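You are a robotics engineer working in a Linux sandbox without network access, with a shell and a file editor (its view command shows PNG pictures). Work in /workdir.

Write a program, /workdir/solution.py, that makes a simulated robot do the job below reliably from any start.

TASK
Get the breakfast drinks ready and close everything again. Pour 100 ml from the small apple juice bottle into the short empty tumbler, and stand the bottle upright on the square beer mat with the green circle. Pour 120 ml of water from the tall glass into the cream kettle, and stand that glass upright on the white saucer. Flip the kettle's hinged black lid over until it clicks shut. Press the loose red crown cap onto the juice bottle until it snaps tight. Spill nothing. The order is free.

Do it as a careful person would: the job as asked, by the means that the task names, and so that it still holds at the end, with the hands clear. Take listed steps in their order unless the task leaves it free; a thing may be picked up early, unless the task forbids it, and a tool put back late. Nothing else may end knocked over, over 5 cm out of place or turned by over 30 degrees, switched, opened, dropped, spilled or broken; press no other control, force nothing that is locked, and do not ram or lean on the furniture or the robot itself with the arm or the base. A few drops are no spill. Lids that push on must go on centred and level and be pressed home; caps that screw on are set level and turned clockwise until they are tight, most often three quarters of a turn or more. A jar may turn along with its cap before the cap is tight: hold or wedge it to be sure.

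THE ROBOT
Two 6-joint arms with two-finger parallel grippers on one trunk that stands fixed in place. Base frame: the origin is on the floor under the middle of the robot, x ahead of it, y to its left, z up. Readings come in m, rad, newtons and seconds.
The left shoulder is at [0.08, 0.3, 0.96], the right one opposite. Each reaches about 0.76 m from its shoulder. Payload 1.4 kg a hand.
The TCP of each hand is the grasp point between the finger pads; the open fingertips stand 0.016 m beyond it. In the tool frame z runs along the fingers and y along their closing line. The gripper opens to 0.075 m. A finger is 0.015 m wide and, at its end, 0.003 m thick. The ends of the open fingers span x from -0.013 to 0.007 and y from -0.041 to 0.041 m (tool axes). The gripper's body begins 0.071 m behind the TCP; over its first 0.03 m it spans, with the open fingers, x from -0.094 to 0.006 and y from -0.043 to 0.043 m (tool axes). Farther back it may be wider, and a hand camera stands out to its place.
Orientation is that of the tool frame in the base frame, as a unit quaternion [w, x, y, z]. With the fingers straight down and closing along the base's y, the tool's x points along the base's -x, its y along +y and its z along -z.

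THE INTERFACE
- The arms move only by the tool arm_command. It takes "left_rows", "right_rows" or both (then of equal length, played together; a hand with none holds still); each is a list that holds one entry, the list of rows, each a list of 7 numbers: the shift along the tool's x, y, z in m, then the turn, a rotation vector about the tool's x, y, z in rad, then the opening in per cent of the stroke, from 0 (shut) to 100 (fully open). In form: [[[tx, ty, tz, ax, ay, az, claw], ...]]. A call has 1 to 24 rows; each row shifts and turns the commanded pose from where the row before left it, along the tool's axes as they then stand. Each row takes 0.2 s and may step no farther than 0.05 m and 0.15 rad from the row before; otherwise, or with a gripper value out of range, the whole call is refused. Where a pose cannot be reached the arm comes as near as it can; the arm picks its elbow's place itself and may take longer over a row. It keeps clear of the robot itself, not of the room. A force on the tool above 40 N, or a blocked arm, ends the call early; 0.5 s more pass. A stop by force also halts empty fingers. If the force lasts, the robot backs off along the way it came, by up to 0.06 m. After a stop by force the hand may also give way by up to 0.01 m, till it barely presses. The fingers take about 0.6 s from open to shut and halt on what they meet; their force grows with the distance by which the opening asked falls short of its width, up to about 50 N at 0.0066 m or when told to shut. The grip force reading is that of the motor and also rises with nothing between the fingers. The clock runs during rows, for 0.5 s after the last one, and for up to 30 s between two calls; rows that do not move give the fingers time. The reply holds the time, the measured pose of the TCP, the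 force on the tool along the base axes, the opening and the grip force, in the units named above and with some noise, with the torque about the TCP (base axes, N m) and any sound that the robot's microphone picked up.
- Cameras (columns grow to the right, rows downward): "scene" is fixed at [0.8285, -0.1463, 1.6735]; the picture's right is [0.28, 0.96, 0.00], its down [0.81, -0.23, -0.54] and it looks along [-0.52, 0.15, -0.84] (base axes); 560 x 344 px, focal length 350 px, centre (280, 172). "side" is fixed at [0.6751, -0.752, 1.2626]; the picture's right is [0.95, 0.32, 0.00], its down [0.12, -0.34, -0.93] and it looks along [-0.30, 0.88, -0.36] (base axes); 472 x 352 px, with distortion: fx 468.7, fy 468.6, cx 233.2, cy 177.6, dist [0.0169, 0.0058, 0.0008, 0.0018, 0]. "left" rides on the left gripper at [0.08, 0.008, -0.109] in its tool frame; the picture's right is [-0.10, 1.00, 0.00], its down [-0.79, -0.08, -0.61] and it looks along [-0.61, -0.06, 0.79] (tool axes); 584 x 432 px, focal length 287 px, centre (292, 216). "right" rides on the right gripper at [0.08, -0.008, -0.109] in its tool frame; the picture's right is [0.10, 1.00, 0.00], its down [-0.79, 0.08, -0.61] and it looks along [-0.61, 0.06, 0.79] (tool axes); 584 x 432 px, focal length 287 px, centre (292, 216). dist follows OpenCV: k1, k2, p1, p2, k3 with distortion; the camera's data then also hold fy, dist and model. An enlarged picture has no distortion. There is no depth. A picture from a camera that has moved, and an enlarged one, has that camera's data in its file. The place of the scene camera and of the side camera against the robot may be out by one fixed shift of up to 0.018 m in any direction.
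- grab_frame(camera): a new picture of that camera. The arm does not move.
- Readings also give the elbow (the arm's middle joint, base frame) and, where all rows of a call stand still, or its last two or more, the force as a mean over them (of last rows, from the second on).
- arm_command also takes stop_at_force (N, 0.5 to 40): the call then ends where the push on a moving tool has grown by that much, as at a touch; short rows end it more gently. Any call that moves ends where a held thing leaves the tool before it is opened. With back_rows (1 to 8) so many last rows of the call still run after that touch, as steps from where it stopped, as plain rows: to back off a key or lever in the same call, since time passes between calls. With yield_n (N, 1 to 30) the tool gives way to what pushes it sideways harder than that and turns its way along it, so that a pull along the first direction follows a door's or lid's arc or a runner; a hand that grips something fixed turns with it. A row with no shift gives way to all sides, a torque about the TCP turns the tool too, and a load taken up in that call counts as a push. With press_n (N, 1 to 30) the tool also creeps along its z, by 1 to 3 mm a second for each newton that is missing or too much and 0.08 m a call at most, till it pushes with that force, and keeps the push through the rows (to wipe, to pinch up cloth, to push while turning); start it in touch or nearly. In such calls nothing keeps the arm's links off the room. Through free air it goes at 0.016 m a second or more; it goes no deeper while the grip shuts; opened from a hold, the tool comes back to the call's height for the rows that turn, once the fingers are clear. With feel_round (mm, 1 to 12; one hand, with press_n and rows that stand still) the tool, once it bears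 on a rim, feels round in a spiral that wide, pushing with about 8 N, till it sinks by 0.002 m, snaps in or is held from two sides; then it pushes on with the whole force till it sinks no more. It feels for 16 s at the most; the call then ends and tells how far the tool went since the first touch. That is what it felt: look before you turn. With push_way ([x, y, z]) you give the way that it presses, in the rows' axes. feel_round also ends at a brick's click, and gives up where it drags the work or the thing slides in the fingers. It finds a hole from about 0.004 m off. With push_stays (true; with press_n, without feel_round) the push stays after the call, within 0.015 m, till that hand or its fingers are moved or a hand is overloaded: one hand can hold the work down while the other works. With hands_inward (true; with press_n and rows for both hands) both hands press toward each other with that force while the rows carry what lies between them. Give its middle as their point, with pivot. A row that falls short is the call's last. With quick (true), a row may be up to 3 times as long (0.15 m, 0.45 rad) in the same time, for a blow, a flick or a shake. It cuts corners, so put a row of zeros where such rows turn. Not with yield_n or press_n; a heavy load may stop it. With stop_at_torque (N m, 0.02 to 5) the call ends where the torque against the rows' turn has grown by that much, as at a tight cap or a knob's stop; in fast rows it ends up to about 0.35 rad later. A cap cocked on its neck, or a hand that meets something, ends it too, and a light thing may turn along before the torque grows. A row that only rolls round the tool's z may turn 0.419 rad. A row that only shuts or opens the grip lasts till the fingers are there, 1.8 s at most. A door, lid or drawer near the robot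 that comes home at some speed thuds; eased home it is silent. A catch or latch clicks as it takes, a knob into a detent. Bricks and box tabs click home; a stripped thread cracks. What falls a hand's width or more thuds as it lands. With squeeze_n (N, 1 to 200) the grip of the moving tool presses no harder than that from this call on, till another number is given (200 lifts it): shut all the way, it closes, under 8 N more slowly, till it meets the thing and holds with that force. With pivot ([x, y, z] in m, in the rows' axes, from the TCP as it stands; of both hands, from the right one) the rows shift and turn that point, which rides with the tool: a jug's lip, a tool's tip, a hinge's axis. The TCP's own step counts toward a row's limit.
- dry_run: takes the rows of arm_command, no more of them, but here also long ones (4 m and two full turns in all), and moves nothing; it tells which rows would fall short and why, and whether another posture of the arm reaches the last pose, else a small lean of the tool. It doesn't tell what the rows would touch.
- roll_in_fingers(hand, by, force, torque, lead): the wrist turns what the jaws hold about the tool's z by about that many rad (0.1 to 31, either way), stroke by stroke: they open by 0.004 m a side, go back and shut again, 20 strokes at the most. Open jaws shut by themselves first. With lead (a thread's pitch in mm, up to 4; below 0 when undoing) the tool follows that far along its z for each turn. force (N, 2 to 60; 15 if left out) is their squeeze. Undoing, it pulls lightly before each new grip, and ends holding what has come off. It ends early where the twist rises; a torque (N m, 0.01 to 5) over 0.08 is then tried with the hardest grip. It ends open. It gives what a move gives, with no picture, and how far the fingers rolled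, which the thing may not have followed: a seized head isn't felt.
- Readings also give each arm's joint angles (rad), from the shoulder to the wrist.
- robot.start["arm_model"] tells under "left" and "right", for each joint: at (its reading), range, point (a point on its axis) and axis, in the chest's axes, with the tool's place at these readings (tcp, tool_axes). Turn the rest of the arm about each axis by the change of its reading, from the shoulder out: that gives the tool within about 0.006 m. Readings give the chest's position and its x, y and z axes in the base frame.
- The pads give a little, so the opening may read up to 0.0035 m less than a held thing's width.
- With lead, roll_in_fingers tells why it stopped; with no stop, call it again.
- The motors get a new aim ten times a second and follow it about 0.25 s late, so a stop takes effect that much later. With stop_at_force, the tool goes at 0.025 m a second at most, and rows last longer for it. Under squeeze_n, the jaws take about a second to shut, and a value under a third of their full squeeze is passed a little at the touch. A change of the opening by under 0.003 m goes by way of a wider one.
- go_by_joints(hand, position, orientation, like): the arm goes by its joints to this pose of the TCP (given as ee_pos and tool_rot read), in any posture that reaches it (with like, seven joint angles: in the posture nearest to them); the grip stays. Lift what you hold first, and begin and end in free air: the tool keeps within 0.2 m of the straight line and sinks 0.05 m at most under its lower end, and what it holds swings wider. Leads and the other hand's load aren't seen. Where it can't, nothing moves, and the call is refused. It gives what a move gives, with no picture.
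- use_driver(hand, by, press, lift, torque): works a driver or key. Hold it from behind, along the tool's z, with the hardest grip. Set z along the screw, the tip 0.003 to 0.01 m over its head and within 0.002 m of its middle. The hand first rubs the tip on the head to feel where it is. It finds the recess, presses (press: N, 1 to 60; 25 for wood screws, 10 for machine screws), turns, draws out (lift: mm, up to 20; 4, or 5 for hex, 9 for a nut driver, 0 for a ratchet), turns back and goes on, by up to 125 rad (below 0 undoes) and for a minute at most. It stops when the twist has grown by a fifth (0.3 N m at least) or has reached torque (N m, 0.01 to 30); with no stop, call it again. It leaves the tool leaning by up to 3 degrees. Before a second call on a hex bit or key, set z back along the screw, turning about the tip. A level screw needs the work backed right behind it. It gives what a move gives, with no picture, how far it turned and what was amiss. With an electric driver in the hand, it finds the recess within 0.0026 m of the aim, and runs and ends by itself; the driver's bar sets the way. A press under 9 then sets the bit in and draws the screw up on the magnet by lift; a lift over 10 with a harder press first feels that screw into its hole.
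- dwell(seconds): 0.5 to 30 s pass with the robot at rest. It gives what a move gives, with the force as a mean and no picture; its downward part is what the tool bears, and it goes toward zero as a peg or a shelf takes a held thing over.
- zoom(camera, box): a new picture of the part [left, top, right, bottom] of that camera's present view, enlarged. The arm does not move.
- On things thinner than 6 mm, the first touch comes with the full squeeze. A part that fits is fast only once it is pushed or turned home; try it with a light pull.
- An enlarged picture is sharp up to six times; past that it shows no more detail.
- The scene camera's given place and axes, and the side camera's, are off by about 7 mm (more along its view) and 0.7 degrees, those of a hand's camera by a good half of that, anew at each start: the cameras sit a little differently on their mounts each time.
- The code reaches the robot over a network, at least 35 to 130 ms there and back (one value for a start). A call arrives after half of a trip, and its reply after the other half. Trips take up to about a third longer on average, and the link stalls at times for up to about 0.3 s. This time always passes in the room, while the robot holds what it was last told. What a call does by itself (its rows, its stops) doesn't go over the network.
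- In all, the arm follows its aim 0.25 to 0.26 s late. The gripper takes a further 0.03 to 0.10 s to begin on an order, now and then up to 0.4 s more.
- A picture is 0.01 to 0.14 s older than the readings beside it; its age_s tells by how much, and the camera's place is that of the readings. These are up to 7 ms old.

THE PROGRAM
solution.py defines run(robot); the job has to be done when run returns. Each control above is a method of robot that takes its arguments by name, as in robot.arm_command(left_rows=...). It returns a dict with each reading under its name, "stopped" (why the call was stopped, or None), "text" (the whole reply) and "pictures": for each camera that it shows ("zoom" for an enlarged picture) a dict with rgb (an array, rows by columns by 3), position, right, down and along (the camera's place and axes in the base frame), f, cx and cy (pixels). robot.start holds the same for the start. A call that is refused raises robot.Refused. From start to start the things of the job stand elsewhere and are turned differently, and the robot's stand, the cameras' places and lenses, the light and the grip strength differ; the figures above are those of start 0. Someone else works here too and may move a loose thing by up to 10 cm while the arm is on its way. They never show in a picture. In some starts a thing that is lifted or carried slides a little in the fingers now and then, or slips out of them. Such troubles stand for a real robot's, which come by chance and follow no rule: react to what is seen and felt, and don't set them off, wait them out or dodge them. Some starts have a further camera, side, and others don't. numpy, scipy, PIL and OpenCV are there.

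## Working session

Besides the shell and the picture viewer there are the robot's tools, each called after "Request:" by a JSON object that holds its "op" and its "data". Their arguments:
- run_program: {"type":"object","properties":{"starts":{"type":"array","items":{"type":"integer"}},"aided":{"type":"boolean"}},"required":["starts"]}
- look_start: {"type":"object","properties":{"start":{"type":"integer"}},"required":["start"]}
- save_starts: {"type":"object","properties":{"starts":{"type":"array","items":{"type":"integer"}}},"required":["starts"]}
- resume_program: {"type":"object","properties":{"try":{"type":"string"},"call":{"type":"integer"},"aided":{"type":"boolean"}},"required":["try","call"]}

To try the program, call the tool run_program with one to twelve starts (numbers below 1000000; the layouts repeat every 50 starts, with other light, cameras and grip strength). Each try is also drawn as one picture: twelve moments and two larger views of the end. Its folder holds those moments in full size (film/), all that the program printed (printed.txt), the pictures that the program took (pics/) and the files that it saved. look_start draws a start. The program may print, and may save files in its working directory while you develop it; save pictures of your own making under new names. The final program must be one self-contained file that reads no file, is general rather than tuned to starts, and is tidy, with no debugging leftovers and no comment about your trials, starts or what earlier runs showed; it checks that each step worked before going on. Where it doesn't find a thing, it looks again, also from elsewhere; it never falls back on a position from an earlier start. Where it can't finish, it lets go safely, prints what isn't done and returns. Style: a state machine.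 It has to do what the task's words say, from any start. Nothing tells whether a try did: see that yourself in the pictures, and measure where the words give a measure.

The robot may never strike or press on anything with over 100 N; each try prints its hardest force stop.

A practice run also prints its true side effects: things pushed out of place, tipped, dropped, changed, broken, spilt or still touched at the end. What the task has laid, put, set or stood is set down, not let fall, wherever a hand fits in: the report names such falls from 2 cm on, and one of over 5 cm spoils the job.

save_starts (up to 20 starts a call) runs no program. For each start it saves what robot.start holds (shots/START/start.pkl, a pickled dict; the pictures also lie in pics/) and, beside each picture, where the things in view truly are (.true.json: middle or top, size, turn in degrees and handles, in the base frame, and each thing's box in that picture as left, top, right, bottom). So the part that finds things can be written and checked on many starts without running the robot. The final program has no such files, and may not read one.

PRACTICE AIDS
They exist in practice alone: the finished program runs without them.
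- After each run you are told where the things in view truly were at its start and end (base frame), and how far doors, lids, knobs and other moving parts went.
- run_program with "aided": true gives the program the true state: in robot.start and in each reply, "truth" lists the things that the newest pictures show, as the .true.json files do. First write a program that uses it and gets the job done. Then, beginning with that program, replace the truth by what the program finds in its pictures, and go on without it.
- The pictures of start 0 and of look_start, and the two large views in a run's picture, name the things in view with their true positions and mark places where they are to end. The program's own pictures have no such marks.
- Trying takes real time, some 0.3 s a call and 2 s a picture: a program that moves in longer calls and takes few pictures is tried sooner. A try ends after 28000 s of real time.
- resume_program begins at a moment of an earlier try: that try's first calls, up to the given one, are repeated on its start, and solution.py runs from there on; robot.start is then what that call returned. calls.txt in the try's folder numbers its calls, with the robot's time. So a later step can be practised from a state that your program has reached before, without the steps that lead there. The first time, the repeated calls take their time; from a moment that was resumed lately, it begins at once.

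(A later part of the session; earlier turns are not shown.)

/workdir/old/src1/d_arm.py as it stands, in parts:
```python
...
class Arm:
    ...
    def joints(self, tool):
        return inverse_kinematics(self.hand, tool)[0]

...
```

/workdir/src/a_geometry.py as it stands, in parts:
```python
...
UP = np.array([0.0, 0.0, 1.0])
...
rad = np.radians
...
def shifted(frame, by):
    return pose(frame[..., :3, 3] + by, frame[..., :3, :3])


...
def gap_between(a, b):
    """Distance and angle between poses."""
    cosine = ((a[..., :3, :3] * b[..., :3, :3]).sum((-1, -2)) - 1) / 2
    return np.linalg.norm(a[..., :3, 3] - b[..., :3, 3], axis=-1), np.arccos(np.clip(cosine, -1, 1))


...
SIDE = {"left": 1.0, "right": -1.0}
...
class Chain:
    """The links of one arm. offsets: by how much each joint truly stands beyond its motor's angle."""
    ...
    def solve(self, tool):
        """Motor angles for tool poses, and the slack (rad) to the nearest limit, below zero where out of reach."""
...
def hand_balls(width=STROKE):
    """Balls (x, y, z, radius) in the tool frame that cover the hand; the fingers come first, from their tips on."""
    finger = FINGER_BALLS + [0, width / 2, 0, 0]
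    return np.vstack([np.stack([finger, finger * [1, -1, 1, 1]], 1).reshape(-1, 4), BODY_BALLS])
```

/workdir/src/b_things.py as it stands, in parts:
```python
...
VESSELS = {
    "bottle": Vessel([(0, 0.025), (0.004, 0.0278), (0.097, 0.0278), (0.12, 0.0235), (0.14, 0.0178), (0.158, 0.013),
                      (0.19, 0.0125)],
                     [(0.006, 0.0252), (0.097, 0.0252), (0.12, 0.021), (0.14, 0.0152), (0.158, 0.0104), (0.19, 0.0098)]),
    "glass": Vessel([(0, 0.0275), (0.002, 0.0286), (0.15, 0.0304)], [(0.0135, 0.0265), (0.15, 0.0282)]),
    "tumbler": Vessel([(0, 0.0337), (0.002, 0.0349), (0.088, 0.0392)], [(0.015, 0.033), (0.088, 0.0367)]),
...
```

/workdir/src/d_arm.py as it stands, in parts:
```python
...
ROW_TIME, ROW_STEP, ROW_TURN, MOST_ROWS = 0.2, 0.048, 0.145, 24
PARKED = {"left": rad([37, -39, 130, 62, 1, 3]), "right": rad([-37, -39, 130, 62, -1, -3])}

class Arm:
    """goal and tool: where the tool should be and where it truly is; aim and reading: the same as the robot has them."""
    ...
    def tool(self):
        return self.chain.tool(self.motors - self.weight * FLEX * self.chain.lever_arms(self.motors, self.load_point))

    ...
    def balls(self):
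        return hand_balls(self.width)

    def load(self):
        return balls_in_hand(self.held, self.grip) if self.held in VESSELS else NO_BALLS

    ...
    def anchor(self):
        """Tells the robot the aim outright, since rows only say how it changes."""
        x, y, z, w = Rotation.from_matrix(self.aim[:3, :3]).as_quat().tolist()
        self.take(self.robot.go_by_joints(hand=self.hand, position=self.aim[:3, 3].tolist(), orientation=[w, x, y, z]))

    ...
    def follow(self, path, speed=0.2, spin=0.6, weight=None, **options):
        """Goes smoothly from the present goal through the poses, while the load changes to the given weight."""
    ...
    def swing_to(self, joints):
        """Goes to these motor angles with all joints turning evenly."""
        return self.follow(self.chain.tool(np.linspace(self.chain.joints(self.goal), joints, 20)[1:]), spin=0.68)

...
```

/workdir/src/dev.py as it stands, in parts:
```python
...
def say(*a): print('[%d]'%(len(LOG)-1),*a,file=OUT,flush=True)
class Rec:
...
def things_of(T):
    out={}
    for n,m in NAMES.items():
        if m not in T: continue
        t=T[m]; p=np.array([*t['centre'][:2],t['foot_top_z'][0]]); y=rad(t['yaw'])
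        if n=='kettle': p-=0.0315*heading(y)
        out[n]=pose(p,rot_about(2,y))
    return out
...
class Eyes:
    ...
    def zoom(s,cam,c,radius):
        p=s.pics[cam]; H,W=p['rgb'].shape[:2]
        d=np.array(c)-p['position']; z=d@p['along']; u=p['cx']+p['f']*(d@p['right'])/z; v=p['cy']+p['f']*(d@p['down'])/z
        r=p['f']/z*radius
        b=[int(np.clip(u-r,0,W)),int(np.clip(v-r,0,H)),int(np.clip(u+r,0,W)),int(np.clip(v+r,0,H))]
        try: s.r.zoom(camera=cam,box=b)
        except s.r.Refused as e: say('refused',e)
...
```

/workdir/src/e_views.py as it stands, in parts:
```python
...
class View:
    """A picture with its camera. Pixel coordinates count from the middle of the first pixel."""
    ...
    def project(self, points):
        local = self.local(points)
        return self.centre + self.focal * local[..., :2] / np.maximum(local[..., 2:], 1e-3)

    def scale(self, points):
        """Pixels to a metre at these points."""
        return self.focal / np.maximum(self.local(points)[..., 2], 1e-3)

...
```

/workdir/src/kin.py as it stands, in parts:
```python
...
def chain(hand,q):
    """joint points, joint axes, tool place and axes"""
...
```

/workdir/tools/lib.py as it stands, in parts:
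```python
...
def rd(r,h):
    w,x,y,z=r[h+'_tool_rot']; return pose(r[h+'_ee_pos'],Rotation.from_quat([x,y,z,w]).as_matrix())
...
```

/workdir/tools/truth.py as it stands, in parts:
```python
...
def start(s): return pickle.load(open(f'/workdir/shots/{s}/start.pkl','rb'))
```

```bash
cd /workdir; cat src/c_planning.py; cat src/dev.py; cat src/e_views.py
```

```text
# ---------------------------------------------------------------------------------------------------------------
# Planning: every choice of a pose or a path is the one with the most room to things, robot and joint limits.
# ---------------------------------------------------------------------------------------------------------------

AMPLE = 0.035
GRIP_DEPTH = 0.005
APPROACH = 0.085
LIFT = 0.04
NO_BALLS = np.zeros((0, 4))
ROBOT_POSTS = [[-0.05, 0, 0.035, 0, 2, 0], [0.06, 0.3, 0.05, 0, 0.99, 0], [0.06, -0.3, 0.05, 0, 0.99, 0]]
CLUTTER_HEIGHT = 0.15
GRIPS = {"bottle": [(15, 0.084), (21, 0.082), (27, 0.084), (32, 0.088)],
         "glass": [(20, 0.08), (27, 0.08), (10, 0.11), (15, 0.095), (25, 0.095), (35, 0.1), (45, 0.11)]}


def hand_balls(width=STROKE):
    return np.vstack([finger_balls(width), HAND_BALLS])


def balls_in_hand(name, grip):
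    """The balls of a vessel in the tool frame; grip is the vessel's pose in that frame."""
    balls = VESSELS[name].balls()
    return np.column_stack([apply(grip, balls[:, :3]), balls[:, 3]])


def post_distance(centres, radii, posts):
    posts = np.asarray(posts, np.float32)
    centres = centres.astype(np.float32)[..., None, :]
    out = np.hypot(centres[..., 0] - posts[:, 0], centres[..., 1] - posts[:, 1]) - posts[:, 2]
    over = np.maximum(posts[:, 3] - centres[..., 2], centres[..., 2] - posts[:, 4])
    distance = np.hypot(np.maximum(out, 0), np.maximum(over, 0)) + np.minimum(np.maximum(out, over), 0) - posts[:, 5]
    return (distance.min(-1) - radii).min(-1)


class Space:
    """What one arm has to keep clear of. The table beyond the things of the job counts as cluttered."""

    def __init__(self, hand, things, lid_angle, parked, without=()):
        self.hand = hand
        self.posts = list(ROBOT_POSTS)
        for name, frame in things.items():
            if name not in without:
                self.posts += posts_of(name, frame, lid_angle)
        other = "left" if hand == "right" else "right"
        centres, radii = arm_balls(other, parked[other], np.array([[0, 0, -0.03, 0.06], [-0.04, 0, -0.1, 0.07],
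                                                                  [0.07, 0, -0.12, 0.04]]))
        self.posts += [[x, y, 0, z, z, r + 0.02] for (x, y, z), r in zip(centres, radii)]
        self.far = max(frame[0, 3] for frame in things.values()) + 0.07

    def room(self, tools, balls, load=NO_BALLS, resting=False, reaching_down=0):
        """Least distance for each tool pose. A resting load and the first few balls may touch the table."""
        flat = tools.reshape(-1, 4, 4)
        joints, slack = inverse_kinematics(self.hand, flat)
        room = np.minimum(slack * 0.2, 0.1)
        on_tool = np.vstack([balls, load])
        reachable = np.flatnonzero(slack > 0)
        for part in np.array_split(reachable, len(reachable) // 400 + 1):
            centres, radii = arm_balls(self.hand, joints[part], on_tool)
            x, y, z = np.moveaxis(centres, -1, 0)
            floor = z - TABLE_Z
            floor[:, :reaching_down] = 1
            if resting:
                floor[:, len(balls):len(on_tool)] = 1
            crossbar = np.hypot(np.maximum(x - 0.15, 0), np.maximum(z - 0.865, 0))
            clutter = np.maximum(np.minimum(self.far - x, 0.65 - np.abs(y)), z - TABLE_Z - CLUTTER_HEIGHT)
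            fixed = (np.minimum.reduce([floor + 0.008, crossbar, clutter + 0.01]) - radii).min(-1)
            shoulder, elbow, _, _ = links(self.hand, joints[part])
            along = unit(elbow - shoulder)[:, None]
            offset = centres[:, :len(on_tool)] - shoulder[:, None]
            offset -= along * np.clip((offset * along).sum(-1, keepdims=True), 0, UPPER_ARM)
            own = (np.linalg.norm(offset, axis=-1) - on_tool[:, 3]).min(-1) - 0.045
            room[part] = np.minimum.reduce([room[part], fixed, own, post_distance(centres, radii, self.posts)])
        return room.reshape(tools.shape[:-2])

    def route(self, start, goal, balls, load=NO_BALLS, level=False):
        """Corner poses of a short, free path, or None. A level path turns the tool about the vertical only."""
        rng = np.random.default_rng(0)
        ends = self.room(np.array([start, goal]), balls, load)

        def shortfall(path):
            poses = densify(path, 0.015, 0.1)
            wanted = np.full(len(poses), 0.03)
            for end, room in zip((start, goal), ends):
                distance, angle = gap_between(poses, end)
                wanted = np.minimum(wanted, room - 0.003 + 0.15 * (distance + 0.1 * angle))
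            joints, _ = inverse_kinematics(self.hand, poses)
            if np.abs(np.diff(joints, axis=0)).max(initial=0) > 0.6:
                return 1.0
            return (wanted - self.room(poses, balls, load)).max()

        def raised(frame, height):
            return shifted(frame, UP * max(0, height - frame[2, 3]))

        heights = max(start[2, 3], goal[2, 3]) + np.array([0, 0.04, 0.08, 0.13, 0.19])
        paths = [[start, goal]] + [[start, raised(start, h), raised(goal, h), goal] for h in heights]
        middles = blend(start, goal, rng.uniform(0.1, 0.9, 600))
        turns = rng.normal(0, 0.45, (600, 3)) * (UP if level else 1)
        middles = pose(middles[:, :3, 3] + rng.normal([-0.03, 0, 0.06], [0.1, 0.1, 0.07], (600, 3)),
                       rot(turns) @ middles[:, :3, :3])
        for middle in middles[self.room(middles, balls, load) > 0.03][:70]:
            lifts = rng.integers(0, 2, 2)
            paths.append([start] + [raised(start, middle[2, 3])] * lifts[0] + [middle]
                         + [raised(goal, middle[2, 3])] * lifts[1] + [goal])
        paths.sort(key=lambda path: np.dot([1, 0.1], np.sum(gap_between(np.array(path[:-1]), np.array(path[1:])), 1)))
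        best, least = None, 0.018
        for path in paths:
            lack = shortfall(path)
            if lack <= 0:
                return path
            if lack < least:
                best, least = path, lack
        return best


def side_grip(pitch, height):
    """A vessel's pose in the tool frame when it is gripped from the side at this height."""
    axes = tool_axes(0, pitch)
    return np.linalg.inv(pose(UP * height + GRIP_DEPTH * axes[:, 2], axes))


def standing_tools(place, grip, yaws):
    """Tool poses that hold a vessel upright at a place."""
    return pose(place, rot_about(2, yaws)) @ np.linalg.inv(grip)


def plan_stand(space, name, place, grip):
    """The best tool pose at a standing vessel, the shift to where the open hand is clear of it, and the merit."""
    vessel = VESSELS[name]
    yaws, slopes = (grid.ravel() for grid in np.meshgrid(rad(np.arange(-130, 131, 5.0)), [0.3, 0.8, 1.6, 4.0]))
    tools = standing_tools(place, grip, yaws)
    over_top = place[2] + vessel.height + 0.045 - tools[:, 2, 3]
    aways = (UP * slopes[:, None] - heading(yaws)) * np.minimum(APPROACH, over_top / slopes)[:, None]
    outward = shifted(tools[:, None], np.linspace(0, 1, 5)[:, None] * aways[:, None])
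    upward = shifted(tools[:, None], np.array([0, LIFT / 2, LIFT])[:, None] * UP)
    room = np.minimum.reduce([
        space.room(outward, hand_balls()).min(1),
        space.room(upward, hand_balls(2 * vessel.radius), balls_in_hand(name, grip), resting=True).min(1),
        post_distance(apply(outward, HAND_BALLS[:, :3]), HAND_BALLS[:, 3], posts_of(name, pose(place), None)).min(1) + 0.012])
    wrist_yaw = inverse_kinematics(space.hand, tools)[0][:, 4]
    merit = np.minimum(room, AMPLE) - 0.003 * np.abs(wrist_yaw) - 0.001 * np.abs(slopes - 0.8)
    best = merit.argmax()
    return tools[best], aways[best], merit[best]


def search(merit_of, low, high, count=1500):
    """The best parameters between two bounds, by sampling and narrowing in; also their merit."""
    rng = np.random.default_rng(0)
    low, high = np.array(low, float), np.array(high, float)
    samples = rng.uniform(low, high, (count, len(low)))
    for spread in (0.08, 0.04, 0.02):
        best = samples[np.argsort(-merit_of(samples))[:12]]
        samples = np.vstack([best, np.repeat(best, 20, 0) + rng.normal(0, spread, (240, len(low))) * (high - low)])
        samples = np.clip(samples, low, high)
    merits = merit_of(samples)
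    return samples[merits.argmax()], merits.max()


class Pour:
    """Poses of a vessel that tilts toward a receiver, with its lip over the receiver once it can flow.

    way: the direction of the tilt; turn: the hand's yaw from it; gap: the lip's height over the rim; short, aside:
    the lip's place from the middle of the opening; unwind: how far the hand yaws back as the vessel comes upright.
    """

    def __init__(self, name, receiver, first_tilt, choice):
        self.vessel, self.receiver, self.first_tilt = VESSELS[name], VESSELS[receiver], first_tilt
        self.way, self.turn, self.gap, self.short, self.aside, self.unwind = np.moveaxis(choice, -1, 0)

    def vessel_pose(self, receiver_place, tilt):
        toward, across = heading(self.way), heading(self.way + np.pi / 2)

        def axes_at(angle, spin):
            return rot(across * np.asarray(angle)[..., None]) @ rot_about(2, self.way + self.turn + spin)

        flowing = np.maximum(tilt, self.first_tilt)
        lip = self.vessel.mouth * heading(-self.turn) + self.vessel.height * UP
        over = self.receiver.height + self.gap + 0.03 * np.maximum(1 / np.tan(flowing), 0)
        aim = receiver_place - self.short[..., None] * toward + self.aside[..., None] * across + over[..., None] * UP
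        foot = aim - (axes_at(flowing, 0) @ lip[..., None])[..., 0]
        upright = np.asarray(np.clip(1 - tilt / self.first_tilt, 0, 1))
        return pose(foot + 0.05 * np.sqrt(upright)[..., None] * UP, axes_at(tilt, self.unwind * upright))


def plan_pour(space, name, receiver, place, grip, tilt_range):
    """The best way to pour from a held vessel into the receiver at a place; also its merit."""
    first, last = tilt_range
    tilts = np.array([0, first / 3, 2 * first / 3, first, (first + last) / 2, last])
    balls, load = hand_balls(2 * VESSELS[name].radius), balls_in_hand(name, grip)
    leeway = VESSELS[receiver].bores[-1] - 0.03

    def merit_of(choices):
        tools = Pour(name, receiver, first, choices[:, None]).vessel_pose(place, tilts) @ np.linalg.inv(grip)
        joints, slack = inverse_kinematics(space.hand, tools)
        good = (slack.min(1) > 0) & (np.abs(np.diff(joints, axis=1)).max((1, 2)) < 1.2)
        room = np.full(len(choices), -0.2)
        room[good] = space.room(tools[good], balls, load).min(1)
        _, turn, gap, short, aside, unwind = choices.T
        return (np.minimum(room + 0.005, AMPLE) - 0.12 * (gap - 0.02) - 0.15 * np.hypot(short - 0.006, aside)
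                - 0.01 * np.cos(turn) ** 2 - 0.003 * np.abs(joints[:, -1, 4]) - 0.003 * np.abs(unwind))

    choice, merit = search(merit_of, [-np.pi, rad(-130), 0.015, 0.005, -leeway / 2, -0.8],
                           [np.pi, rad(130), 0.18, leeway, leeway / 2, 0.8], 5000)
    return Pour(name, receiver, first, choice), merit


def plan_transfer(things, lid_angle, parked, name, receiver, stand, tilt_range):
    """The hand and the side grip that serve best to take, pour and set down a vessel; also the merit."""
    options = []
    for hand in SIDE:
        free = Space(hand, things, lid_angle, parked, [name])
        at_stand = Space(hand, things, lid_angle, parked, [name, stand])
        for pitch, height in GRIPS[name]:
            grip = side_grip(rad(pitch), height)
            ends = [plan_stand(free, name, things[name][:3, 3], grip)[2],
                    plan_stand(at_stand, name, things[stand][:3, 3] + 0.004 * UP, grip)[2]]
            options.append((ends, hand, grip, free))
    best = (-np.inf, None, None)
    for ends, hand, grip, free in sorted(options, key=lambda option: -min(option[0]))[:7]:
        if 0.8 * min(ends) + 0.2 * AMPLE > best[0]:
            merits = ends + [plan_pour(free, name, receiver, things[receiver][:3, 3], grip, tilt_range)[1]]
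            merit = 0.8 * min(merits) + 0.2 * np.mean(merits)
            if merit > best[0]:
                best = (merit, hand, grip, merits)
    return best


def lid_stroke(kettle, choice, angles):
    """Tool poses whose shut fingertips lie on the lid's top at these angles.

    choice: the touched spot (from the hinge, to the side), the tool's yaw and pitch at first and at last, its roll.
    """
    reach, aside, yaw, pitch, last_yaw, last_pitch, roll = np.moveaxis(choice, -1, 0)
    done = np.clip(1 - angles / LID_OPEN, 0, 1)
    axes = tool_axes(yaw + done * (last_yaw - yaw), pitch + done * (last_pitch - pitch), roll)
    spot = np.stack([-reach, aside, 0 * reach + LID_TOP + 0.004], -1)
    return lid_frame(kettle, angles) @ pose(spot, np.swapaxes(lid_frame(kettle, angles)[..., :3, :3], -1, -2) @ axes) \
        @ pose([0.003, 0, 0.004 - FINGER_END])


def plan_lid(space, kettle):
    """The best stroke that folds the lid shut, in a space without the lid; also its merit."""
    angles = rad([112, 82, 62, 42, 21, 0])
    to_lid = np.linalg.inv(lid_frame(kettle, np.minimum(angles, LID_OPEN)))
    balls = hand_balls(0)[4:]
    lid = [[-LID_MIDDLE, 0, LID_RADIUS, LID_TOP - LID_THICKNESS, LID_TOP, 0], [*LID_KNOB[:2], 0.013, 0, 0.028, 0]]

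    def merit_of(choices):
        tools = lid_stroke(kettle, choices[:, None], angles)
        joints, slack = inverse_kinematics(space.hand, tools)
        good = (slack.min(1) > 0) & (np.abs(np.diff(joints, axis=1)).max((1, 2)) < 0.7)
        room = np.full(len(choices), -0.2)
        from_lid = post_distance(apply(to_lid @ tools[good], balls[:, :3]), balls[:, 3], lid)
        room[good] = np.minimum(space.room(tools[good], balls) + 0.01, from_lid + 0.012).min(1)
        reach, aside, yaw, pitch, last_yaw, last_pitch, roll = choices.T
        on_lid = np.minimum(LID_RADIUS - np.hypot(reach - LID_MIDDLE, aside), np.hypot(reach + LID_KNOB[0], aside) - 0.008)
        return (np.minimum(room, AMPLE) + 2 * np.minimum(on_lid - 0.018, 0) + 0.2 * reach + 0.006 * np.sin(last_pitch)
                - 0.004 * (np.abs(last_yaw - yaw) + np.abs(last_pitch - pitch)) - 0.001 * np.abs(roll))

    return search(merit_of, [0.055, -0.036, -1.9, -0.1, -1.9, 0.3, -1.9], [0.095, 0.036, 1.9, 1.5, 1.9, 1.5, 1.9], 5000)


import pickle,time
LOG=[]
OUT=open('out.txt','w')
np.set_printoptions(precision=4,suppress=True,linewidth=200)
def say(*a): print('[%d]'%(len(LOG)-1),*a,file=OUT,flush=True)
class Rec:
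    def __init__(s,robot): s.r=robot; s.start=robot.start; s.Refused=robot.Refused; s.T={}; s.log('start',{},robot.start,0)
    def log(s,name,kw,rep,dt):
        e={k:v for k,v in rep.items() if k!='pictures'}
        e['pictures']={c:{k:v for k,v in p.items() if k!='rgb'} for c,p in rep.get('pictures',{}).items()}
        for t in rep.get('truth') or []: s.T[t['name']]=t
        LOG.append((name,kw,e,dt))
        with open('log.pkl','ab') as f: pickle.dump(LOG[-1],f)
        extra=[l for l in rep['text'].split('\n') if not l.startswith(('left','right','chest','time','taken')) and 'its own' not in l]
        if extra or rep.get('stopped'): say('   REPLY',name,rep.get('stopped'),extra)
    def __getattr__(s,name):
        def f(**kw):
            t=time.time(); rep=getattr(s.r,name)(**kw); s.log(name,kw,rep,time.time()-t); return rep
        return f
NAMES={'bottle':'apple juice bottle','tumbler':'whisky tumbler','mat':'beer mat','cap':'crown cap','glass':'highball glass','kettle':'kettle','saucer':'left saucer'}
def things_of(T):
    out={}
    for n,m in NAMES.items():
        if m not in T: continue
        t=T[m]; p=np.array([*t['centre'][:2],t['foot_top_z'][0]]); y=rad(t['yaw'])
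        if n=='kettle': p-=0.0315*heading(y)
        out[n]=pose(p,rot_about(2,y))
    return out
KETTLES={0: [0.508, -0.222], 1: [0.553, -0.143], 2: [0.656, -0.026], 3: [0.544, -0.112], 4: [0.623, -0.1], 5: [0.621, -0.121], 6: [0.632, -0.082], 7: [0.591, -0.15], 8: [0.595, -0.08], 9: [0.672, -0.23], 10: [0.61, -0.106], 11: [0.6, -0.177], 12: [0.631, -0.192], 13: [0.6, -0.09], 14: [0.576, -0.099], 15: [0.679, -0.178], 16: [0.57, -0.066], 17: [0.593, -0.188], 18: [0.629, -0.091], 19: [0.563, -0.166], 20: [0.64, -0.093], 21: [0.63, -0.093], 22: [0.607, -0.122], 23: [0.589, -0.194], 24: [0.499, -0.134], 25: [0.595, -0.126], 26: [0.538, -0.239], 27: [0.576, -0.104], 28: [0.614, -0.167], 29: [0.561, -0.178], 30: [0.601, -0.138], 31: [0.485, -0.142], 32: [0.593, -0.207], 33: [0.702, -0.139], 34: [0.595, -0.095]}
def which_start(T):
    c=np.array(T['kettle']['centre'][:2]); return min(KETTLES,key=lambda s:np.linalg.norm(c-KETTLES[s]))
class Eyes:
    def __init__(s,robot): s.r=robot; s.pics=dict(robot.start['pictures'])
    def grab(s,cam): s.pics[cam]=s.r.grab_frame(camera=cam)['pictures'][cam]
    def zoom(s,cam,c,radius):
        p=s.pics[cam]; H,W=p['rgb'].shape[:2]
        d=np.array(c)-p['position']; z=d@p['along']; u=p['cx']+p['f']*(d@p['right'])/z; v=p['cy']+p['f']*(d@p['down'])/z
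        r=p['f']/z*radius
        b=[int(np.clip(u-r,0,W)),int(np.clip(v-r,0,H)),int(np.clip(u+r,0,W)),int(np.clip(v+r,0,H))]
        try: s.r.zoom(camera=cam,box=b)
        except s.r.Refused as e: say('refused',e)
PARKP={h:pose([0.2,0.45*s,1.05],tool_axes(0.7*s,1.1)) for h,s in SIDE.items()}
PARK={h:inverse_kinematics(h,PARKP[h])[0] for h in SIDE}


# ---------------------------------------------------------------------------------------------------------------
# Pictures, and the three flat round things in them that serve as landmarks.
# ---------------------------------------------------------------------------------------------------------------

class View:
    """A picture with its camera. Pixel coordinates count from the middle of the first pixel."""

    def __init__(self, picture):
        self.rgb = np.asarray(picture["rgb"], np.float32)
        left, _, right = np.linalg.svd(np.column_stack([picture["right"], picture["down"], picture["along"]]))
        self.given = self.camera = pose(picture["position"], left @ right)
        self.focal, self.centre = picture["f"], np.array([picture["cx"], picture["cy"]]) - 0.5
        self.size = np.array(self.rgb.shape[1::-1])

    def local(self, points):
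        return (points - self.camera[:3, 3]) @ self.camera[:3, :3]

    def project(self, points):
        local = self.local(points)
        return self.centre + self.focal * local[..., :2] / np.maximum(local[..., 2:], 1e-3)

    def scale(self, points):
        """Pixels to a metre at these points."""
        return self.focal / np.maximum(self.local(points)[..., 2], 1e-3)

    def rays(self, pixels):
        """Directions in the camera's own axes."""
        flat = (pixels - self.centre) / self.focal
        return np.concatenate([flat, np.ones_like(flat[..., :1])], -1)

    def on_plane(self, pixels, height):
        return hit_plane(self.camera, self.rays(pixels), height)

    def inside(self, pixels, margin=2):
        return ((pixels >= margin) & (pixels <= self.size - 1 - margin)).all(-1)


def hit_plane(camera, rays, height):
    rays = (camera[..., :3, :3] @ rays[..., None])[..., 0]
    return camera[..., :3, 3] + rays * ((height - camera[..., 2, 3]) / np.minimum(rays[..., 2], -1e-3))[..., None]


def sample(image, pixels):
    flat = pixels.reshape(-1, 2).astype(np.float32)
    padded = np.resize(flat, (len(flat) // 4096 + 1, min(len(flat), 4096), 2))
    values = cv2.remap(image, padded, None, cv2.INTER_LINEAR, borderMode=cv2.BORDER_REPLICATE)
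    return values.reshape((-1,) + image.shape[2:])[:len(flat)].reshape(pixels.shape[:-1] + image.shape[2:])


def peak(scores):
    """The fractional index and the height of the highest score along the last axis."""
    index = scores[..., 1:-1].argmax(-1) + 1
    before, top, after = (np.take_along_axis(scores, index[..., None] + k, -1)[..., 0] for k in (-1, 0, 1))
    return index + np.clip((after - before) / np.maximum(2 * (2 * top - before - after), 1e-9), -1, 1), top


DISCS = {"cap": (CAP_RADIUS, CAP_HEIGHT / 2), "mat": (MAT_CIRCLE, MAT_HEIGHT), "saucer": (SAUCER_RADIUS, SAUCER_HEIGHT)}


def tint(name, rgb):
    """Above zero where a pixel has the colour of the cap, of the mat's circle or of the saucer."""
    red, green, blue = np.moveaxis(rgb, -1, 0)
    if name == "cap":
        return (red - 1.6 * green - np.abs(green - blue) * 1.5 - 12) / (red + 30)
    if name == "mat":
        return (green - np.maximum(red, blue)) / (green + 30) - 0.07
    return np.minimum(blue / (red + 1) - 0.82, (np.minimum(green, blue) - 150) / 200)


def disc_outline(view, name, middle, radius):
    """Pixels on the edge of a disc that lies about there, and the share of the edge that was seen."""
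    angles = np.arange(48) * np.pi / 24
    basis = np.column_stack([np.cos(k * angles - phase) for k, phase in ((0, 0), (1, 0), (1, np.pi / 2), (2, 0), (2, np.pi / 2))])
    shape = np.array([radius, 0, 0, 0, 0])
    for reach in (0.3, 0.1):
        pixel = 1 / view.scale(middle)
        steps = np.linspace(-1, 1, 41) * max(reach * radius, 3 * pixel)
        radii = (basis @ shape)[:, None] + steps
        pixels = view.project(middle + radii[..., None] * heading(angles)[:, None])
        colours = sample(view.rgb, pixels)
        tints = tint(name, colours)
        contrast = unit(colours[:, :6].mean(1) - colours[:, -6:].mean(1))
        falls = ndimage.gaussian_filter1d(-(colours * contrast[:, None]).sum(-1), max(1, 0.7 * pixel / (steps[1] - steps[0])), order=1)
        within = np.cumsum(tints > 0, 1) - 0.5 * np.arange(1, 42)
        index, _ = peak(falls * np.exp(-0.5 * ((np.arange(41) - within.argmax(1)[:, None]) / 8.0) ** 2))
        found = basis @ shape + np.interp(index, np.arange(41), steps)
        edge = view.project(middle + found[:, None] * heading(angles))
        seen = (tints[:, :8].max(1) > 0) & (tints[:, -4:].max(1) < 0) & view.inside(edge, 3)
        if seen.sum() < 16:
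            return edge[:0], 0.0
        weights = seen * 1.0
        for tolerance in (4, 2, 1, 0.5, 0.5):
            firm = np.diag([0.0, 0, 0, 0.1, 0.1])
            shape = np.linalg.solve(basis.T @ (basis * weights[:, None]) + firm + 1e-9 * np.eye(5), basis.T @ (weights * found))
            miss = (found - basis @ shape) / max(pixel, 0.012 * radius)
            weights = seen / (1 + (miss / tolerance) ** 2) ** 2
        middle, shape[1:3] = middle + [*shape[1:3], 0], 0
    good = seen & (np.abs(miss) < 0.9)
    fair = abs(shape[0] / DISCS[name][0] - 1) < 0.22 and np.hypot(*shape[3:]) < (0.2 if name == "cap" else 0.1) * shape[0]
    return edge[good], good.mean() * fair


def find_disc(view, name):
    """The edge pixels of the best match for a landmark on the table, or None."""
    radius, height = DISCS[name]
    mask = (tint(name, cv2.GaussianBlur(view.rgb, (0, 0), 0.8)) > 0).astype(np.uint8)
    best, best_share = None, 0.55
    for contour in cv2.findContours(mask, cv2.RETR_EXTERNAL, cv2.CHAIN_APPROX_NONE)[0]:
        if len(contour) < 10:
            continue
        points = view.on_plane(contour[:, 0], TABLE_Z + height)
        middle, extent = cv2.minEnclosingCircle(points[:, :2].astype(np.float32))
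        if 0.6 < extent / radius < 1.6 and 0.1 < middle[0] < 0.9 and abs(middle[1]) < 0.6:
            edge, share = disc_outline(view, name, np.array([*middle, TABLE_Z + height]), min(extent, 1.1 * radius))
            if share > best_share:
                best, best_share = edge, share
    return best
```

```bash
cd /workdir; cat tools/lib.py; cat tools/build.sh; cat tools/survey_design.py; cat tools/plantest.py; cat src/exp10.py; ls shots/0 shots/0/pics; ls runs
```

```text
import sys,os; sys.path.insert(0,'/workdir/tools')
from runio import load,pics
from mont import mont
from truth import truth,start
import pickle,glob,time
for _f in os.environ.get('MODS','a_geometry b_things c_planning d_arm e_views').split():
    exec(compile(open('/workdir/src/%s.py'%_f).read(),_f,'exec'))
np.set_printoptions(precision=2,suppress=True,linewidth=220)
_d=open('/workdir/src/dev.py').read()
exec(_d[_d.index('NAMES='):_d.index('class Eyes')])
def say(*a): pass
def rd(r,h):
    w,x,y,z=r[h+'_tool_rot']; return pose(r[h+'_ee_pos'],Rotation.from_quat([x,y,z,w]).as_matrix())
def dots(im,px,col=(0,255,255),k=1,r=1):
    for u in np.reshape(px,(-1,2)):
        if np.all(np.abs(u)<5000): cv2.circle(im,tuple(int(v) for v in ((u+0.5)*k-0.5)*16),int(r*16),col,-1,cv2.LINE_AA,4)
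    return im
#!/bin/bash
cd /workdir/src; cat "$@" > /workdir/solution.py; python3 -m py_compile /workdir/solution.py
import os; os.environ['MODS']='a_geometry b_things e_views'
exec(open('/workdir/tools/lib.py').read())
rng=np.random.default_rng(0)
st=start(0)
def hidden(origin,points,centres,radii):
    d=points[None]-origin[:,None]; L=np.linalg.norm(d,axis=-1); d=d/L[...,None]; c=centres-origin[:,None]
    t=np.einsum('npk,nbk->npb',d,c); miss=(c**2).sum(-1)[:,None]-t**2
    return ((miss<radii**2)&(t>0.03)&(t<L[...,None])).any(-1)
grid=lambda x0,x1,y0,y1,z,n=3:np.array([[x,y,TABLE_Z+z] for x in np.linspace(x0,x1,n) for y in np.linspace(y0,y1,n)])
G={'mat':grid(.25,.5,.16,.40,0),'cap':grid(.3,.4,.06,.16,0,2),'saucer':grid(.24,.46,-.26,.06,0),
   'glass':np.r_[grid(.33,.62,-.05,.18,0),grid(.33,.62,-.05,.18,.15)],'far':np.r_[grid(.47,.78,.05,.39,0),grid(.47,.72,0,.3,.15)],'kettle':np.r_[grid(.47,.7,-.24,-.03,0),grid(.47,.7,-.24,-.03,.22)]}
for h in SIDE:
    ch=Chain(h); rel=np.linalg.inv(rd(st,h))@View(st['pictures'][h]).given
    Q=rng.uniform(JOINT_LOW+0.14,JOINT_HIGH-0.14,(1500000,6)); Q[:,3]=rng.uniform(0.3,1.4,len(Q)); Q[:,4]*=0.85; Q=Q[(Q[:,1:4].sum(1)>1.9)&(Q[:,1:4].sum(1)<3.3)&(Q[:,1]<0.9)&(Q[:,1]>-0.9)]
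    T=ch.tool(Q); C=T@rel; ok=(C[:,2,3]>1.0)&(C[:,2,2]<-0.3)&(T[:,2,3]>0.97)&(ch.solve(T)[1]>0.13)&(C[:,0,3]>0.05); Q,T,C=Q[ok],T[ok],C[ok]
    l=np.einsum('nij,ni->nj',C[:,:3,:3],np.array([0.45,0.1,0.75])-C[:,:3,3]); ok=(l[:,2]>0.2)&(np.abs(l[:,0])<0.7*l[:,2])&(l[:,1]<0.2*l[:,2])&(l[:,1]>-0.65*l[:,2]); Q,T,C=Q[ok],T[ok],C[ok]
    c,r=ch.balls(Q,hand_balls(0)); x,y,z=np.moveaxis(c,-1,0)
    box=lambda x0,y0,y1,top:np.sqrt(np.maximum(x0-x,0)**2+np.maximum(np.maximum(y0-y,y-y1),0)**2+np.maximum(z-top,0)**2)
    room=(np.minimum.reduce([box(0.38,-0.35,0.08,1.065),box(0.3,-0.4,0.35,0.945),box(-0.2,-0.6,0.6,0.9),np.hypot(x+0.05,y)-0.05,y*SIDE[h]+0.12])-r).min(1)
    s,e,_,_=ch.links(Q); al=unit(e-s)[:,None]; off=c[:,:-8]-s[:,None]; off-=al*np.clip((off*al).sum(-1,keepdims=True),0,UPPER_ARM)
    ok=(room>0.04)&((np.linalg.norm(off,axis=-1)-r[:-8]).min(1)>0.09); Q,T,C,c=Q[ok],T[ok],C[ok],c[ok]; print(h,len(Q))
    S={}
    for n,P in G.items():
        l=np.einsum('nij,npi->npj',C[:,:3,:3],P-C[:,None,:3,3]); u=287*l[...,:2]/l[...,2:]; d=P-C[:,None,:3,3]; dist=np.linalg.norm(d,axis=-1)
        vis=(l[...,2]>0.1)&(np.abs(u[...,0])<272)&(np.abs(u[...,1])<198)&~hidden(C[:,:3,3],P,c,r+0.004)
        glare=np.clip((d[...,0]/dist-0.35)/0.45,0,1)
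        S[n]=(vis*np.clip(-d[...,2]/dist/0.7,0,1)*np.minimum(1,0.5/dist)*(1-0.6*glare)).mean(1)
    def show(tag,i): print(tag.ljust(12),np.degrees(Q[i]).round().astype(int).tolist(),'cam',C[i,:3,3],' '.join('%s %.2f'%(n,v[i]) for n,v in S.items()))
    lm=S['mat']+S['cap']+S['saucer']
    for lo,hi in ((-115,-70),(-70,-25),(-25,25),(25,70),(70,115)):
        m=(Q[:,5]>rad(lo))&(Q[:,5]<rad(hi)); show('lm %d'%lo,np.argmax(lm*m)); show('all %d'%lo,np.argmax((0.5*lm+S['glass']+S['far']+0.5*S['kettle'])*m))
    for n in ('glass','far','kettle'): show(n,np.argmax(S[n]+0.15*lm))
import sys,time; sys.path[:0]=['/workdir/tools']
from truth import *
for f in ('a_geometry','b_things','c_planning'): exec(open(f'/workdir/src/{f}.py').read())
NAMES={'bottle':'apple juice bottle','tumbler':'whisky tumbler','mat':'beer mat','cap':'crown cap','glass':'highball glass','kettle':'kettle','saucer':'left saucer'}
def things_of(T):
    out={}
    for n,m in NAMES.items():
        t=T[m]; p=np.array([*t['centre'][:2],TABLE_Z]); y=rad(t['yaw'])
        if n=='kettle': p-=0.0315*heading(y)
        out[n]=pose(p,rot_about(2,y))
    return out
PARK={h:inverse_kinematics(h,pose([0.2,0.45*s,1.05],tool_axes(0.7*s,1.1)))[0] for h,s in SIDE.items()}

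if __name__=='__main__':
  J={'bottle':('tumbler','mat',rad([69,92])),'glass':('kettle','saucer',rad([54,83]))}
  for s in range(int(sys.argv[1]),35,2):
    W=things_of(truth(s)); t=time.time(); best=None
    for order in (('bottle','glass'),('glass','bottle')):
        V=dict(W); line='';ms=[]
        for name in order:
            m,hand,g,ms3=plan_transfer(V,LID_OPEN,PARK,name,*J[name]); ms.append(m)
            P,_=plan_pour(Space(hand,V,LID_OPEN,PARK,[name]),name,J[name][0],V[J[name][0]][:3,3],g,J[name][2])
            V[name]=V[J[name][1]]; gi=np.linalg.inv(g)
            line+=f' | {name[0]}{hand[0]} {np.round(np.array(ms3)*1e3).astype(int)} p{np.degrees(np.arcsin(-gi[2,2])):.0f} h{gi[2,3]*1e3:.0f} w{np.degrees(P.way):.0f} t{np.degrees(P.turn):.0f} g{P.gap*1e3:.0f} s{P.short*1e3:.0f},{P.aside*1e3:.0f} u{P.unwind:.1f}'
        if best is None or min(ms)+.2*sum(ms)>best[0]: best=(min(ms)+.2*sum(ms),line)
    print(f'{s:2d}',best[1],round(time.time()-t,1))
def run(robot):
    robot=Rec(robot); A={h:Arm(robot,h) for h in SIDE}; E=Eyes(robot)
    for h in SIDE: A[h].follow([shifted(A[h].aim,[-0.08,0,0.1]),PARKP[h]]); A[h].anchor()
    E.grab('scene'); S=which_start(robot.T); W=things_of(robot.T)
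    a=A['left']; h='left'; sp=Space(h,W,LID_OPEN,PARK,['cap']); cap=W['cap'][:3,3]; mouth=W['bottle'][:3,3]+0.19*UP
    g=pose([-0.003,0,FINGER_END-0.0015-0.004]); gi=np.linalg.inv(g)
    def best(p,space):
        T=pose(p,tool_axes(rad(np.arange(-180,180,5.)),np.pi/2))@gi
        r=np.minimum(np.minimum(space.room(T,hand_balls(0.05),reaching_down=6),space.room(shifted(T,0.02*UP),hand_balls(0.05),reaching_down=6)),0.03)-0.003*np.abs(a.joints(T)[:,5]); say('room',r.max(),np.degrees(a.joints(T[r.argmax()]))); return T[r.argmax()]
    def tell(w):
        t=robot.T['crown cap']; b=robot.T[NAMES['bottle']]; say(w,'cap',t['centre'],t.get('tilt'),'model',(a.reading@g)[:3,3],'bottle',b['centre'],b['tilt'],'w',a.width,'err',(a.error()[:3]*1e3).round(1),a.reply[h+'_contact_force'])
    T=best(cap+0.004*UP,sp); a.grip(66)
    a.follow(sp.route(a.goal,shifted(T,0.06*UP),hand_balls(0.05))); a.settle(0.0007)
    q0=a.joints(a.aim)
    for k,s in enumerate(np.r_[np.arange(0.2,1.3,0.2),np.arange(1.0,-1.3,-0.2),np.arange(-1.0,1.3,0.2)]):
        a.send([links(h,q0+rad(s))[3]]); say('sweep %.1f'%s,np.degrees(a.joints(a.aim)-a.joints(a.reading)).round(2))
        if S==1 and k in (5,8,11,14,17,20,23,26,29): E.grab(h)
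    a.follow([shifted(T,0.015*UP)],speed=0.05); a.settle(0.0007)
    a.follow([shifted(T,0.001*UP)],speed=0.03); tell('down'); a.grip(0); tell('grip')
    a.follow([shifted(T,0.04*UP)],speed=0.05); tell('up')
    sp=Space(h,W,LID_OPEN,PARK,['cap','bottle']); T=best(mouth+0.012*UP,sp); a.trim=np.zeros(6)
    a.follow(Space(h,W,LID_OPEN,PARK,['cap']).route(a.goal,shifted(T,0.018*UP),hand_balls(0.03))); a.settle(); tell('over'); E.grab(h)
    for z in (0.022,0.015,0.010,0.007,0.005):
        a.rebase(); a.follow([shifted(a.goal,mouth+z*UP-robot.T['crown cap']['centre'])],speed=0.02); tell('aim %g'%z); E.zoom(h,mouth,0.035)
    a.rebase(); T=a.goal; a.load_point=g[:3,3]
    for k in range(4):
        a.follow([shifted(T,-0.002*(k+1)*UP)],speed=0.02); tell('touch')
    E.zoom(h,mouth,0.035); p0=a.reading[:3,3]
    for w in (1,2,4,6,8,10,13,16,19,22,25,28,31,34):
        r=a.follow([a.goal],weight=-w); tell('press %g'%w)
        if 'heard' in r['text'] or r['stopped'] or np.linalg.norm((a.reading[:3,3]-p0)[:2])>0.008: break
    E.zoom(h,mouth,0.035)
    a.follow([a.goal],weight=0); tell('unloaded')
    a.grip(70); tell('open'); a.follow([shifted(a.goal,0.03*UP)],speed=0.05); tell('off'); E.zoom(h,mouth,0.035); E.zoom('side',mouth,0.04)
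shots/0:
pics
start.pkl

shots/0/pics:
000_left.json
000_left.png
000_left.true.json
000_right.json
000_right.png
000_right.true.json
000_scene.json
000_scene.png
000_scene.true.json
000_side.json
000_side.png
000_side.true.json
003_start0
004_start0
005_start0
005_start2
005_start7
006_start1
006_start11
006_start5
007_start10
007_start7
007_start8
008_start0
008_start1
008_start10
008_start2
008_start7
008_start8
009_start1
010_start1
010_start10
010_start8
011_start7
011_start8
012_start1
012_start10
012_start20
013_start1
013_start20
013_start26
014_start0
014_start10
014_start2
014_start26
014_start7
```

View /workdir/start0/pics/000_scene.png

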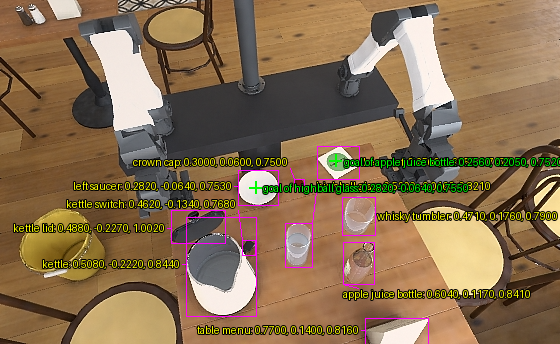

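```bash
cd /workdir; python3 - <<'E'
import re
p='src/d_arm.py'; s=open(p).read()
s=s.replace('PARKED = {"left": rad([37, -39, 130, 62, 1, 3]), "right": rad([-37, -39, 130, 62, -1, -3])}','PARKED = {"left": rad([48, -27, 110, 70, -4, 7]), "right": rad([-48, -27, 110, 70, 4, -7])}')
open(p,'w').write(s)
p='src/dev.py'; s=open(p).read()
s=s[:s.index('class Eyes')]+'#END\n'
open(p,'w').write(s)
p='tools/lib.py'; s=open(p).read()
s=s.replace("_d.index('class Eyes')","_d.index('#END')")
open(p,'w').write(s)
E
cat tools/runio.py tools/truth.py tools/mont.py; cat > /tmp/t.py <<'E'
import os; os.environ['MODS']='a_geometry b_things d_arm e_views'
exec(open('/workdir/tools/lib.py').read())
L=load('014_start0')
for e in L[:12]: print(e[0],list(e[2]['pictures']),round(e[3],2),e[2]['time'])
S={'left':[[34,22,80,76,-58,-91], [1,26,63,74,-38,-108], [-12,-12,103,74,-35,-51], [-16,-8,98,73,20,41], [-31,5,76,73,8,104]],
'right':[[15,17,54,74,-4,-78], [38,22,45,76,-8,-75], [77,-3,110,76,-31,-53], [18,9,82,78,49,17], [14,19,63,74,44,107]]}
for h in SIDE:
    ch=Chain(h); st=start(0); q0=ch.joints(rd(st,h))
    def room(Q):
        c,r=ch.balls(Q,hand_balls(0)); x,y,z=np.moveaxis(c,-1,0)
        box=lambda x0,y0,y1,top:np.sqrt(np.maximum(x0-x,0)**2+np.maximum(np.maximum(y0-y,y-y1),0)**2+np.maximum(z-top,0)**2)
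        return [round((v-r).min()*1e3) for v in [box(0.38,-0.35,0.08,1.065),box(0.3,-0.4,0.35,0.945),box(-0.2,-0.6,0.6,0.9),np.hypot(x+0.05,y)-0.05,y*SIDE[h]+0.12]]
    P=[PARKED[h]]+list(rad(S[h]))+[PARKED[h]]
    for a,b in zip(P[:-1],P[1:]):
        Q=np.linspace(a,b,30); T=ch.tool(Q); d,an=gap_between(T[:-1],T[1:])
        print(h,np.degrees(b).round(),ch.tool(b)[:3,3],room(Q),'slack %.2f len %.2f ang %.2f'%(ch.solve(T)[1].min(),d.sum(),an.sum()))
E
OMP_NUM_THREADS=1 python3 /tmp/t.py
```

```text
import pickle,glob,json,os,re,sys
import numpy as np, cv2
from PIL import Image
sys.path.insert(0,'/workdir/src')
def load(run):
    """list of (index,name,kw,reply) with rgb attached to pictures"""
    d=run if os.path.isdir(run) else '/workdir/runs/'+run
    L=[];fh=open(d+'/log.pkl','rb')
    while True:
        try: e=pickle.load(fh)
        except Exception: break
        L+=e if isinstance(e,list) else [e]
    files=sorted(f for f in glob.glob(d+'/pics/*.png') if re.match(r'\d+_(left|right|scene|side|zoom)\.png',os.path.basename(f)))
    files.sort(key=lambda f:int(os.path.basename(f).split('_')[0]))
    out=[];state={}
    first=[f for f in files if os.path.basename(f).startswith('000_')]; rest=[f for f in files if f not in first]
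    k=0
    for i,(name,kw,rep,dt) in enumerate(L):
        state.update({a:b for a,b in rep.items() if a not in('pictures','truth')})
        for c,p in rep['pictures'].items():
            if name=='start': f=d+'/pics/000_%s.png'%c
            else:
                f=rest[k] if k<len(rest) else None; k+=1
            p['file']=f; p['cam']=kw.get('camera',c); p['state']=dict(state); p['truth']=rep.get('truth'); p['i']=i; p['zoom']=(c=='zoom')
        out.append((name,kw,rep))
    return out
def pics(run,cam=None):
    P=[]
    for name,kw,rep in load(run):
        for c,p in rep['pictures'].items():
            if (cam is None or p['cam']==cam) and p['file'] and os.path.exists(p['file']):
                p['rgb']=np.array(Image.open(p['file']).convert('RGB')); P.append(p)
    return P
def axes(p):
    M=np.array([p['right'],p['down'],p['along']]); U,_,V=np.linalg.svd(M); return U@V
def proj(p,X):
    c=(np.asarray(X)-p['position'])@axes(p).T
    return np.stack([p['cx']+p['f']*c[...,0]/c[...,2],p['cy']+p['f']*c[...,1]/c[...,2]],-1)
import json,pickle,glob
import numpy as np
def truth(s):
    T={}
    for f in glob.glob(f'/workdir/shots/{s}/pics/*.true.json'):
        for t in json.load(open(f))['things']: T[t['name']]=t
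    return T
def start(s): return pickle.load(open(f'/workdir/shots/{s}/start.pkl','rb'))
import sys
from PIL import Image, ImageDraw
def mont(paths, out, cols=3, scale=1.0, labels=None):
    ims=[Image.open(p).convert('RGB') if isinstance(p,str) else Image.fromarray(p) for p in paths]
    ims=[i.resize((int(i.width*scale),int(i.height*scale)),Image.LANCZOS) for i in ims]
    w=max(i.width for i in ims);h=max(i.height for i in ims)
    rows=(len(ims)+cols-1)//cols
    M=Image.new('RGB',(w*cols,h*rows))
    for k,i in enumerate(ims):
        M.paste(i,((k%cols)*w,(k//cols)*h))
        t=labels[k] if labels else (paths[k][-30:] if isinstance(paths[k],str) else str(k))
        d=ImageDraw.Draw(M); d.rectangle([(k%cols)*w,(k//cols)*h,(k%cols)*w+6*len(str(t))+4,(k//cols)*h+12],fill=(0,0,0)); d.text(((k%cols)*w+2,(k//cols)*h),str(t),fill=(255,255,0))
    M.save(out)
if __name__=='__main__':
    mont(sys.argv[4:],sys.argv[1],int(sys.argv[2]),float(sys.argv[3]))Traceback (most recent call last):
  File "/tmp/t.py", line 4, in <module>
    for e in L[:12]: print(e[0],list(e[2]['pictures']),round(e[3],2),e[2]['time'])
                                                             ~^^^
IndexError: tuple index out of range
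```

```bash
cd /workdir; sed -i "s/,round(e\[3\],2)//" /tmp/t.py; OMP_NUM_THREADS=1 python3 /tmp/t.py
```

```text
start ['scene', 'right', 'left', 'side'] 0.0
arm_command [] 3.2
go_by_joints [] 4.2
arm_command [] 7.4
go_by_joints [] 8.2Traceback (most recent call last):
  File "/tmp/t.py", line 4, in <module>
    for e in L[:12]: print(e[0],list(e[2]['pictures']),e[2]['time'])
                                                       ~~~~^^^^^^^^
KeyError: 'time'
```

```bash
cd /workdir; sed -i "s/e\[2\]\['time'\]/e[2].get('time')/" /tmp/t.py; OMP_NUM_THREADS=1 python3 /tmp/t.py
```

```text
start ['scene', 'right', 'left', 'side'] 0.0
arm_command [] 3.2
go_by_joints [] 4.2
arm_command [] 7.4
go_by_joints [] 8.2
grab_frame ['scene'] None
arm_command [] 10.0
arm_command [] 15.2
arm_command [] 16.3
go_by_joints [] 17.1
arm_command [] 18.9
arm_command [] 20.0
left [ 34.  22.  80.  76. -58. -91.] [0.46 0.37 1.09] [280, 116, 135, 128, 294] slack 0.21 len 0.28 ang 2.06
left [   1.   26.   63.   74.  -38. -108.] [0.51 0.17 1.09] [82, 113, 141, 288, 280] slack 0.18 len 0.21 ang 0.45
left [-12. -12. 103.  74. -35. -51.] [0.26 0.13 1.08] [50, 126, 166, 213, 235] slack 0.18 len 0.25 ang 1.16
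left [-16.  -8.  98.  73.  20.  41.] [0.33 0.31 1.06] [115, 74, 119, 213, 237] slack 0.24 len 0.21 ang 1.92
left [-31.   5.  76.  73.   8. 104.] [0.43 0.16 1.12] [77, 99, 144, 212, 186] slack 0.24 len 0.19 ang 1.35
left [ 48. -27. 110.  70.  -4.   7.] [0.2  0.45 1.05] [77, 131, 136, 128, 186] slack 0.24 len 0.41 ang 2.95
right [ 15.  17.  54.  74.  -4. -78.] [ 0.5  -0.24  1.15] [53, 133, 136, 128, 270] slack 0.24 len 0.41 ang 2.23
right [ 38.  22.  45.  76.  -8. -75.] [ 0.46 -0.07  1.16] [69, 189, 234, 203, 118] slack 0.21 len 0.17 ang 0.32
right [ 77.  -3. 110.  76. -31. -53.] [ 0.22 -0.11  1.01] [24, 83, 96, 79, 41] slack 0.21 len 0.29 ang 0.68
right [18.  9. 82. 78. 49. 17.] [ 0.3  -0.08  1.1 ] [34, 78, 77, 79, 62] slack 0.17 len 0.17 ang 2.56
right [ 14.  19.  63.  74.  44. 107.] [ 0.43 -0.06  1.16] [46, 138, 183, 226, 162] slack 0.17 len 0.15 ang 1.47
right [-48. -27. 110.  70.   4.  -7.] [ 0.2  -0.45  1.05] [25, 112, 136, 128, 164] slack 0.19 len 0.50 ang 1.69
```

```bash
cd /workdir; cat > src/exp12.py <<'E'
SURVEY = {"left": rad([[34, 22, 80, 76, -58, -91], [1, 26, 63, 74, -38, -108], [-12, -12, 103, 74, -35, -51],
                       [-16, -8, 98, 73, 20, 41], [-31, 5, 76, 73, 8, 104]]),
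          "right": rad([[15, 17, 54, 74, -4, -78], [38, 22, 45, 76, -8, -75], [77, -3, 110, 76, -31, -53],
                        [18, 9, 82, 78, 49, 17], [14, 19, 63, 74, 44, 107]])}
def run(robot):
    robot=Rec(robot); A={h:Arm(robot,h) for h in SIDE}
    for h,a in A.items():
        a.claw=0; a.follow([shifted(a.goal,[-0.08,0,0.1]),a.chain.tool(PARKED[h])]); a.anchor()
    v=View(robot.grab_frame(camera='scene')['pictures']['scene']); W=things_of(robot.T)
    for n,f in W.items():
        hgt={'kettle':0.28}.get(n,VESSELS[n].height if n in VESSELS else 0)
        c=f[:3,3]+hgt/2*UP; u=v.project(c); r=v.scale(c)*{'kettle':0.19,'bottle':0.12,'glass':0.11,'tumbler':0.1}.get(n,0.1)
        b=np.clip([u[0]-r,u[1]-r,u[0]+r,u[1]+r],0,np.tile(v.size,2)).astype(int).tolist()
        try: robot.zoom(camera='scene',box=b)
        except robot.Refused as e: say(n,e)
    for h,a in A.items():
        for q in SURVEY[h]:
            a.swing_to(q); robot.grab_frame(camera=h)
        a.swing_to(PARKED[h])
    robot.grab_frame(camera='scene')
E
tools/build.sh a_geometry.py b_things.py d_arm.py e_views.py dev.py exp12.py
```

```text
(no output)
```

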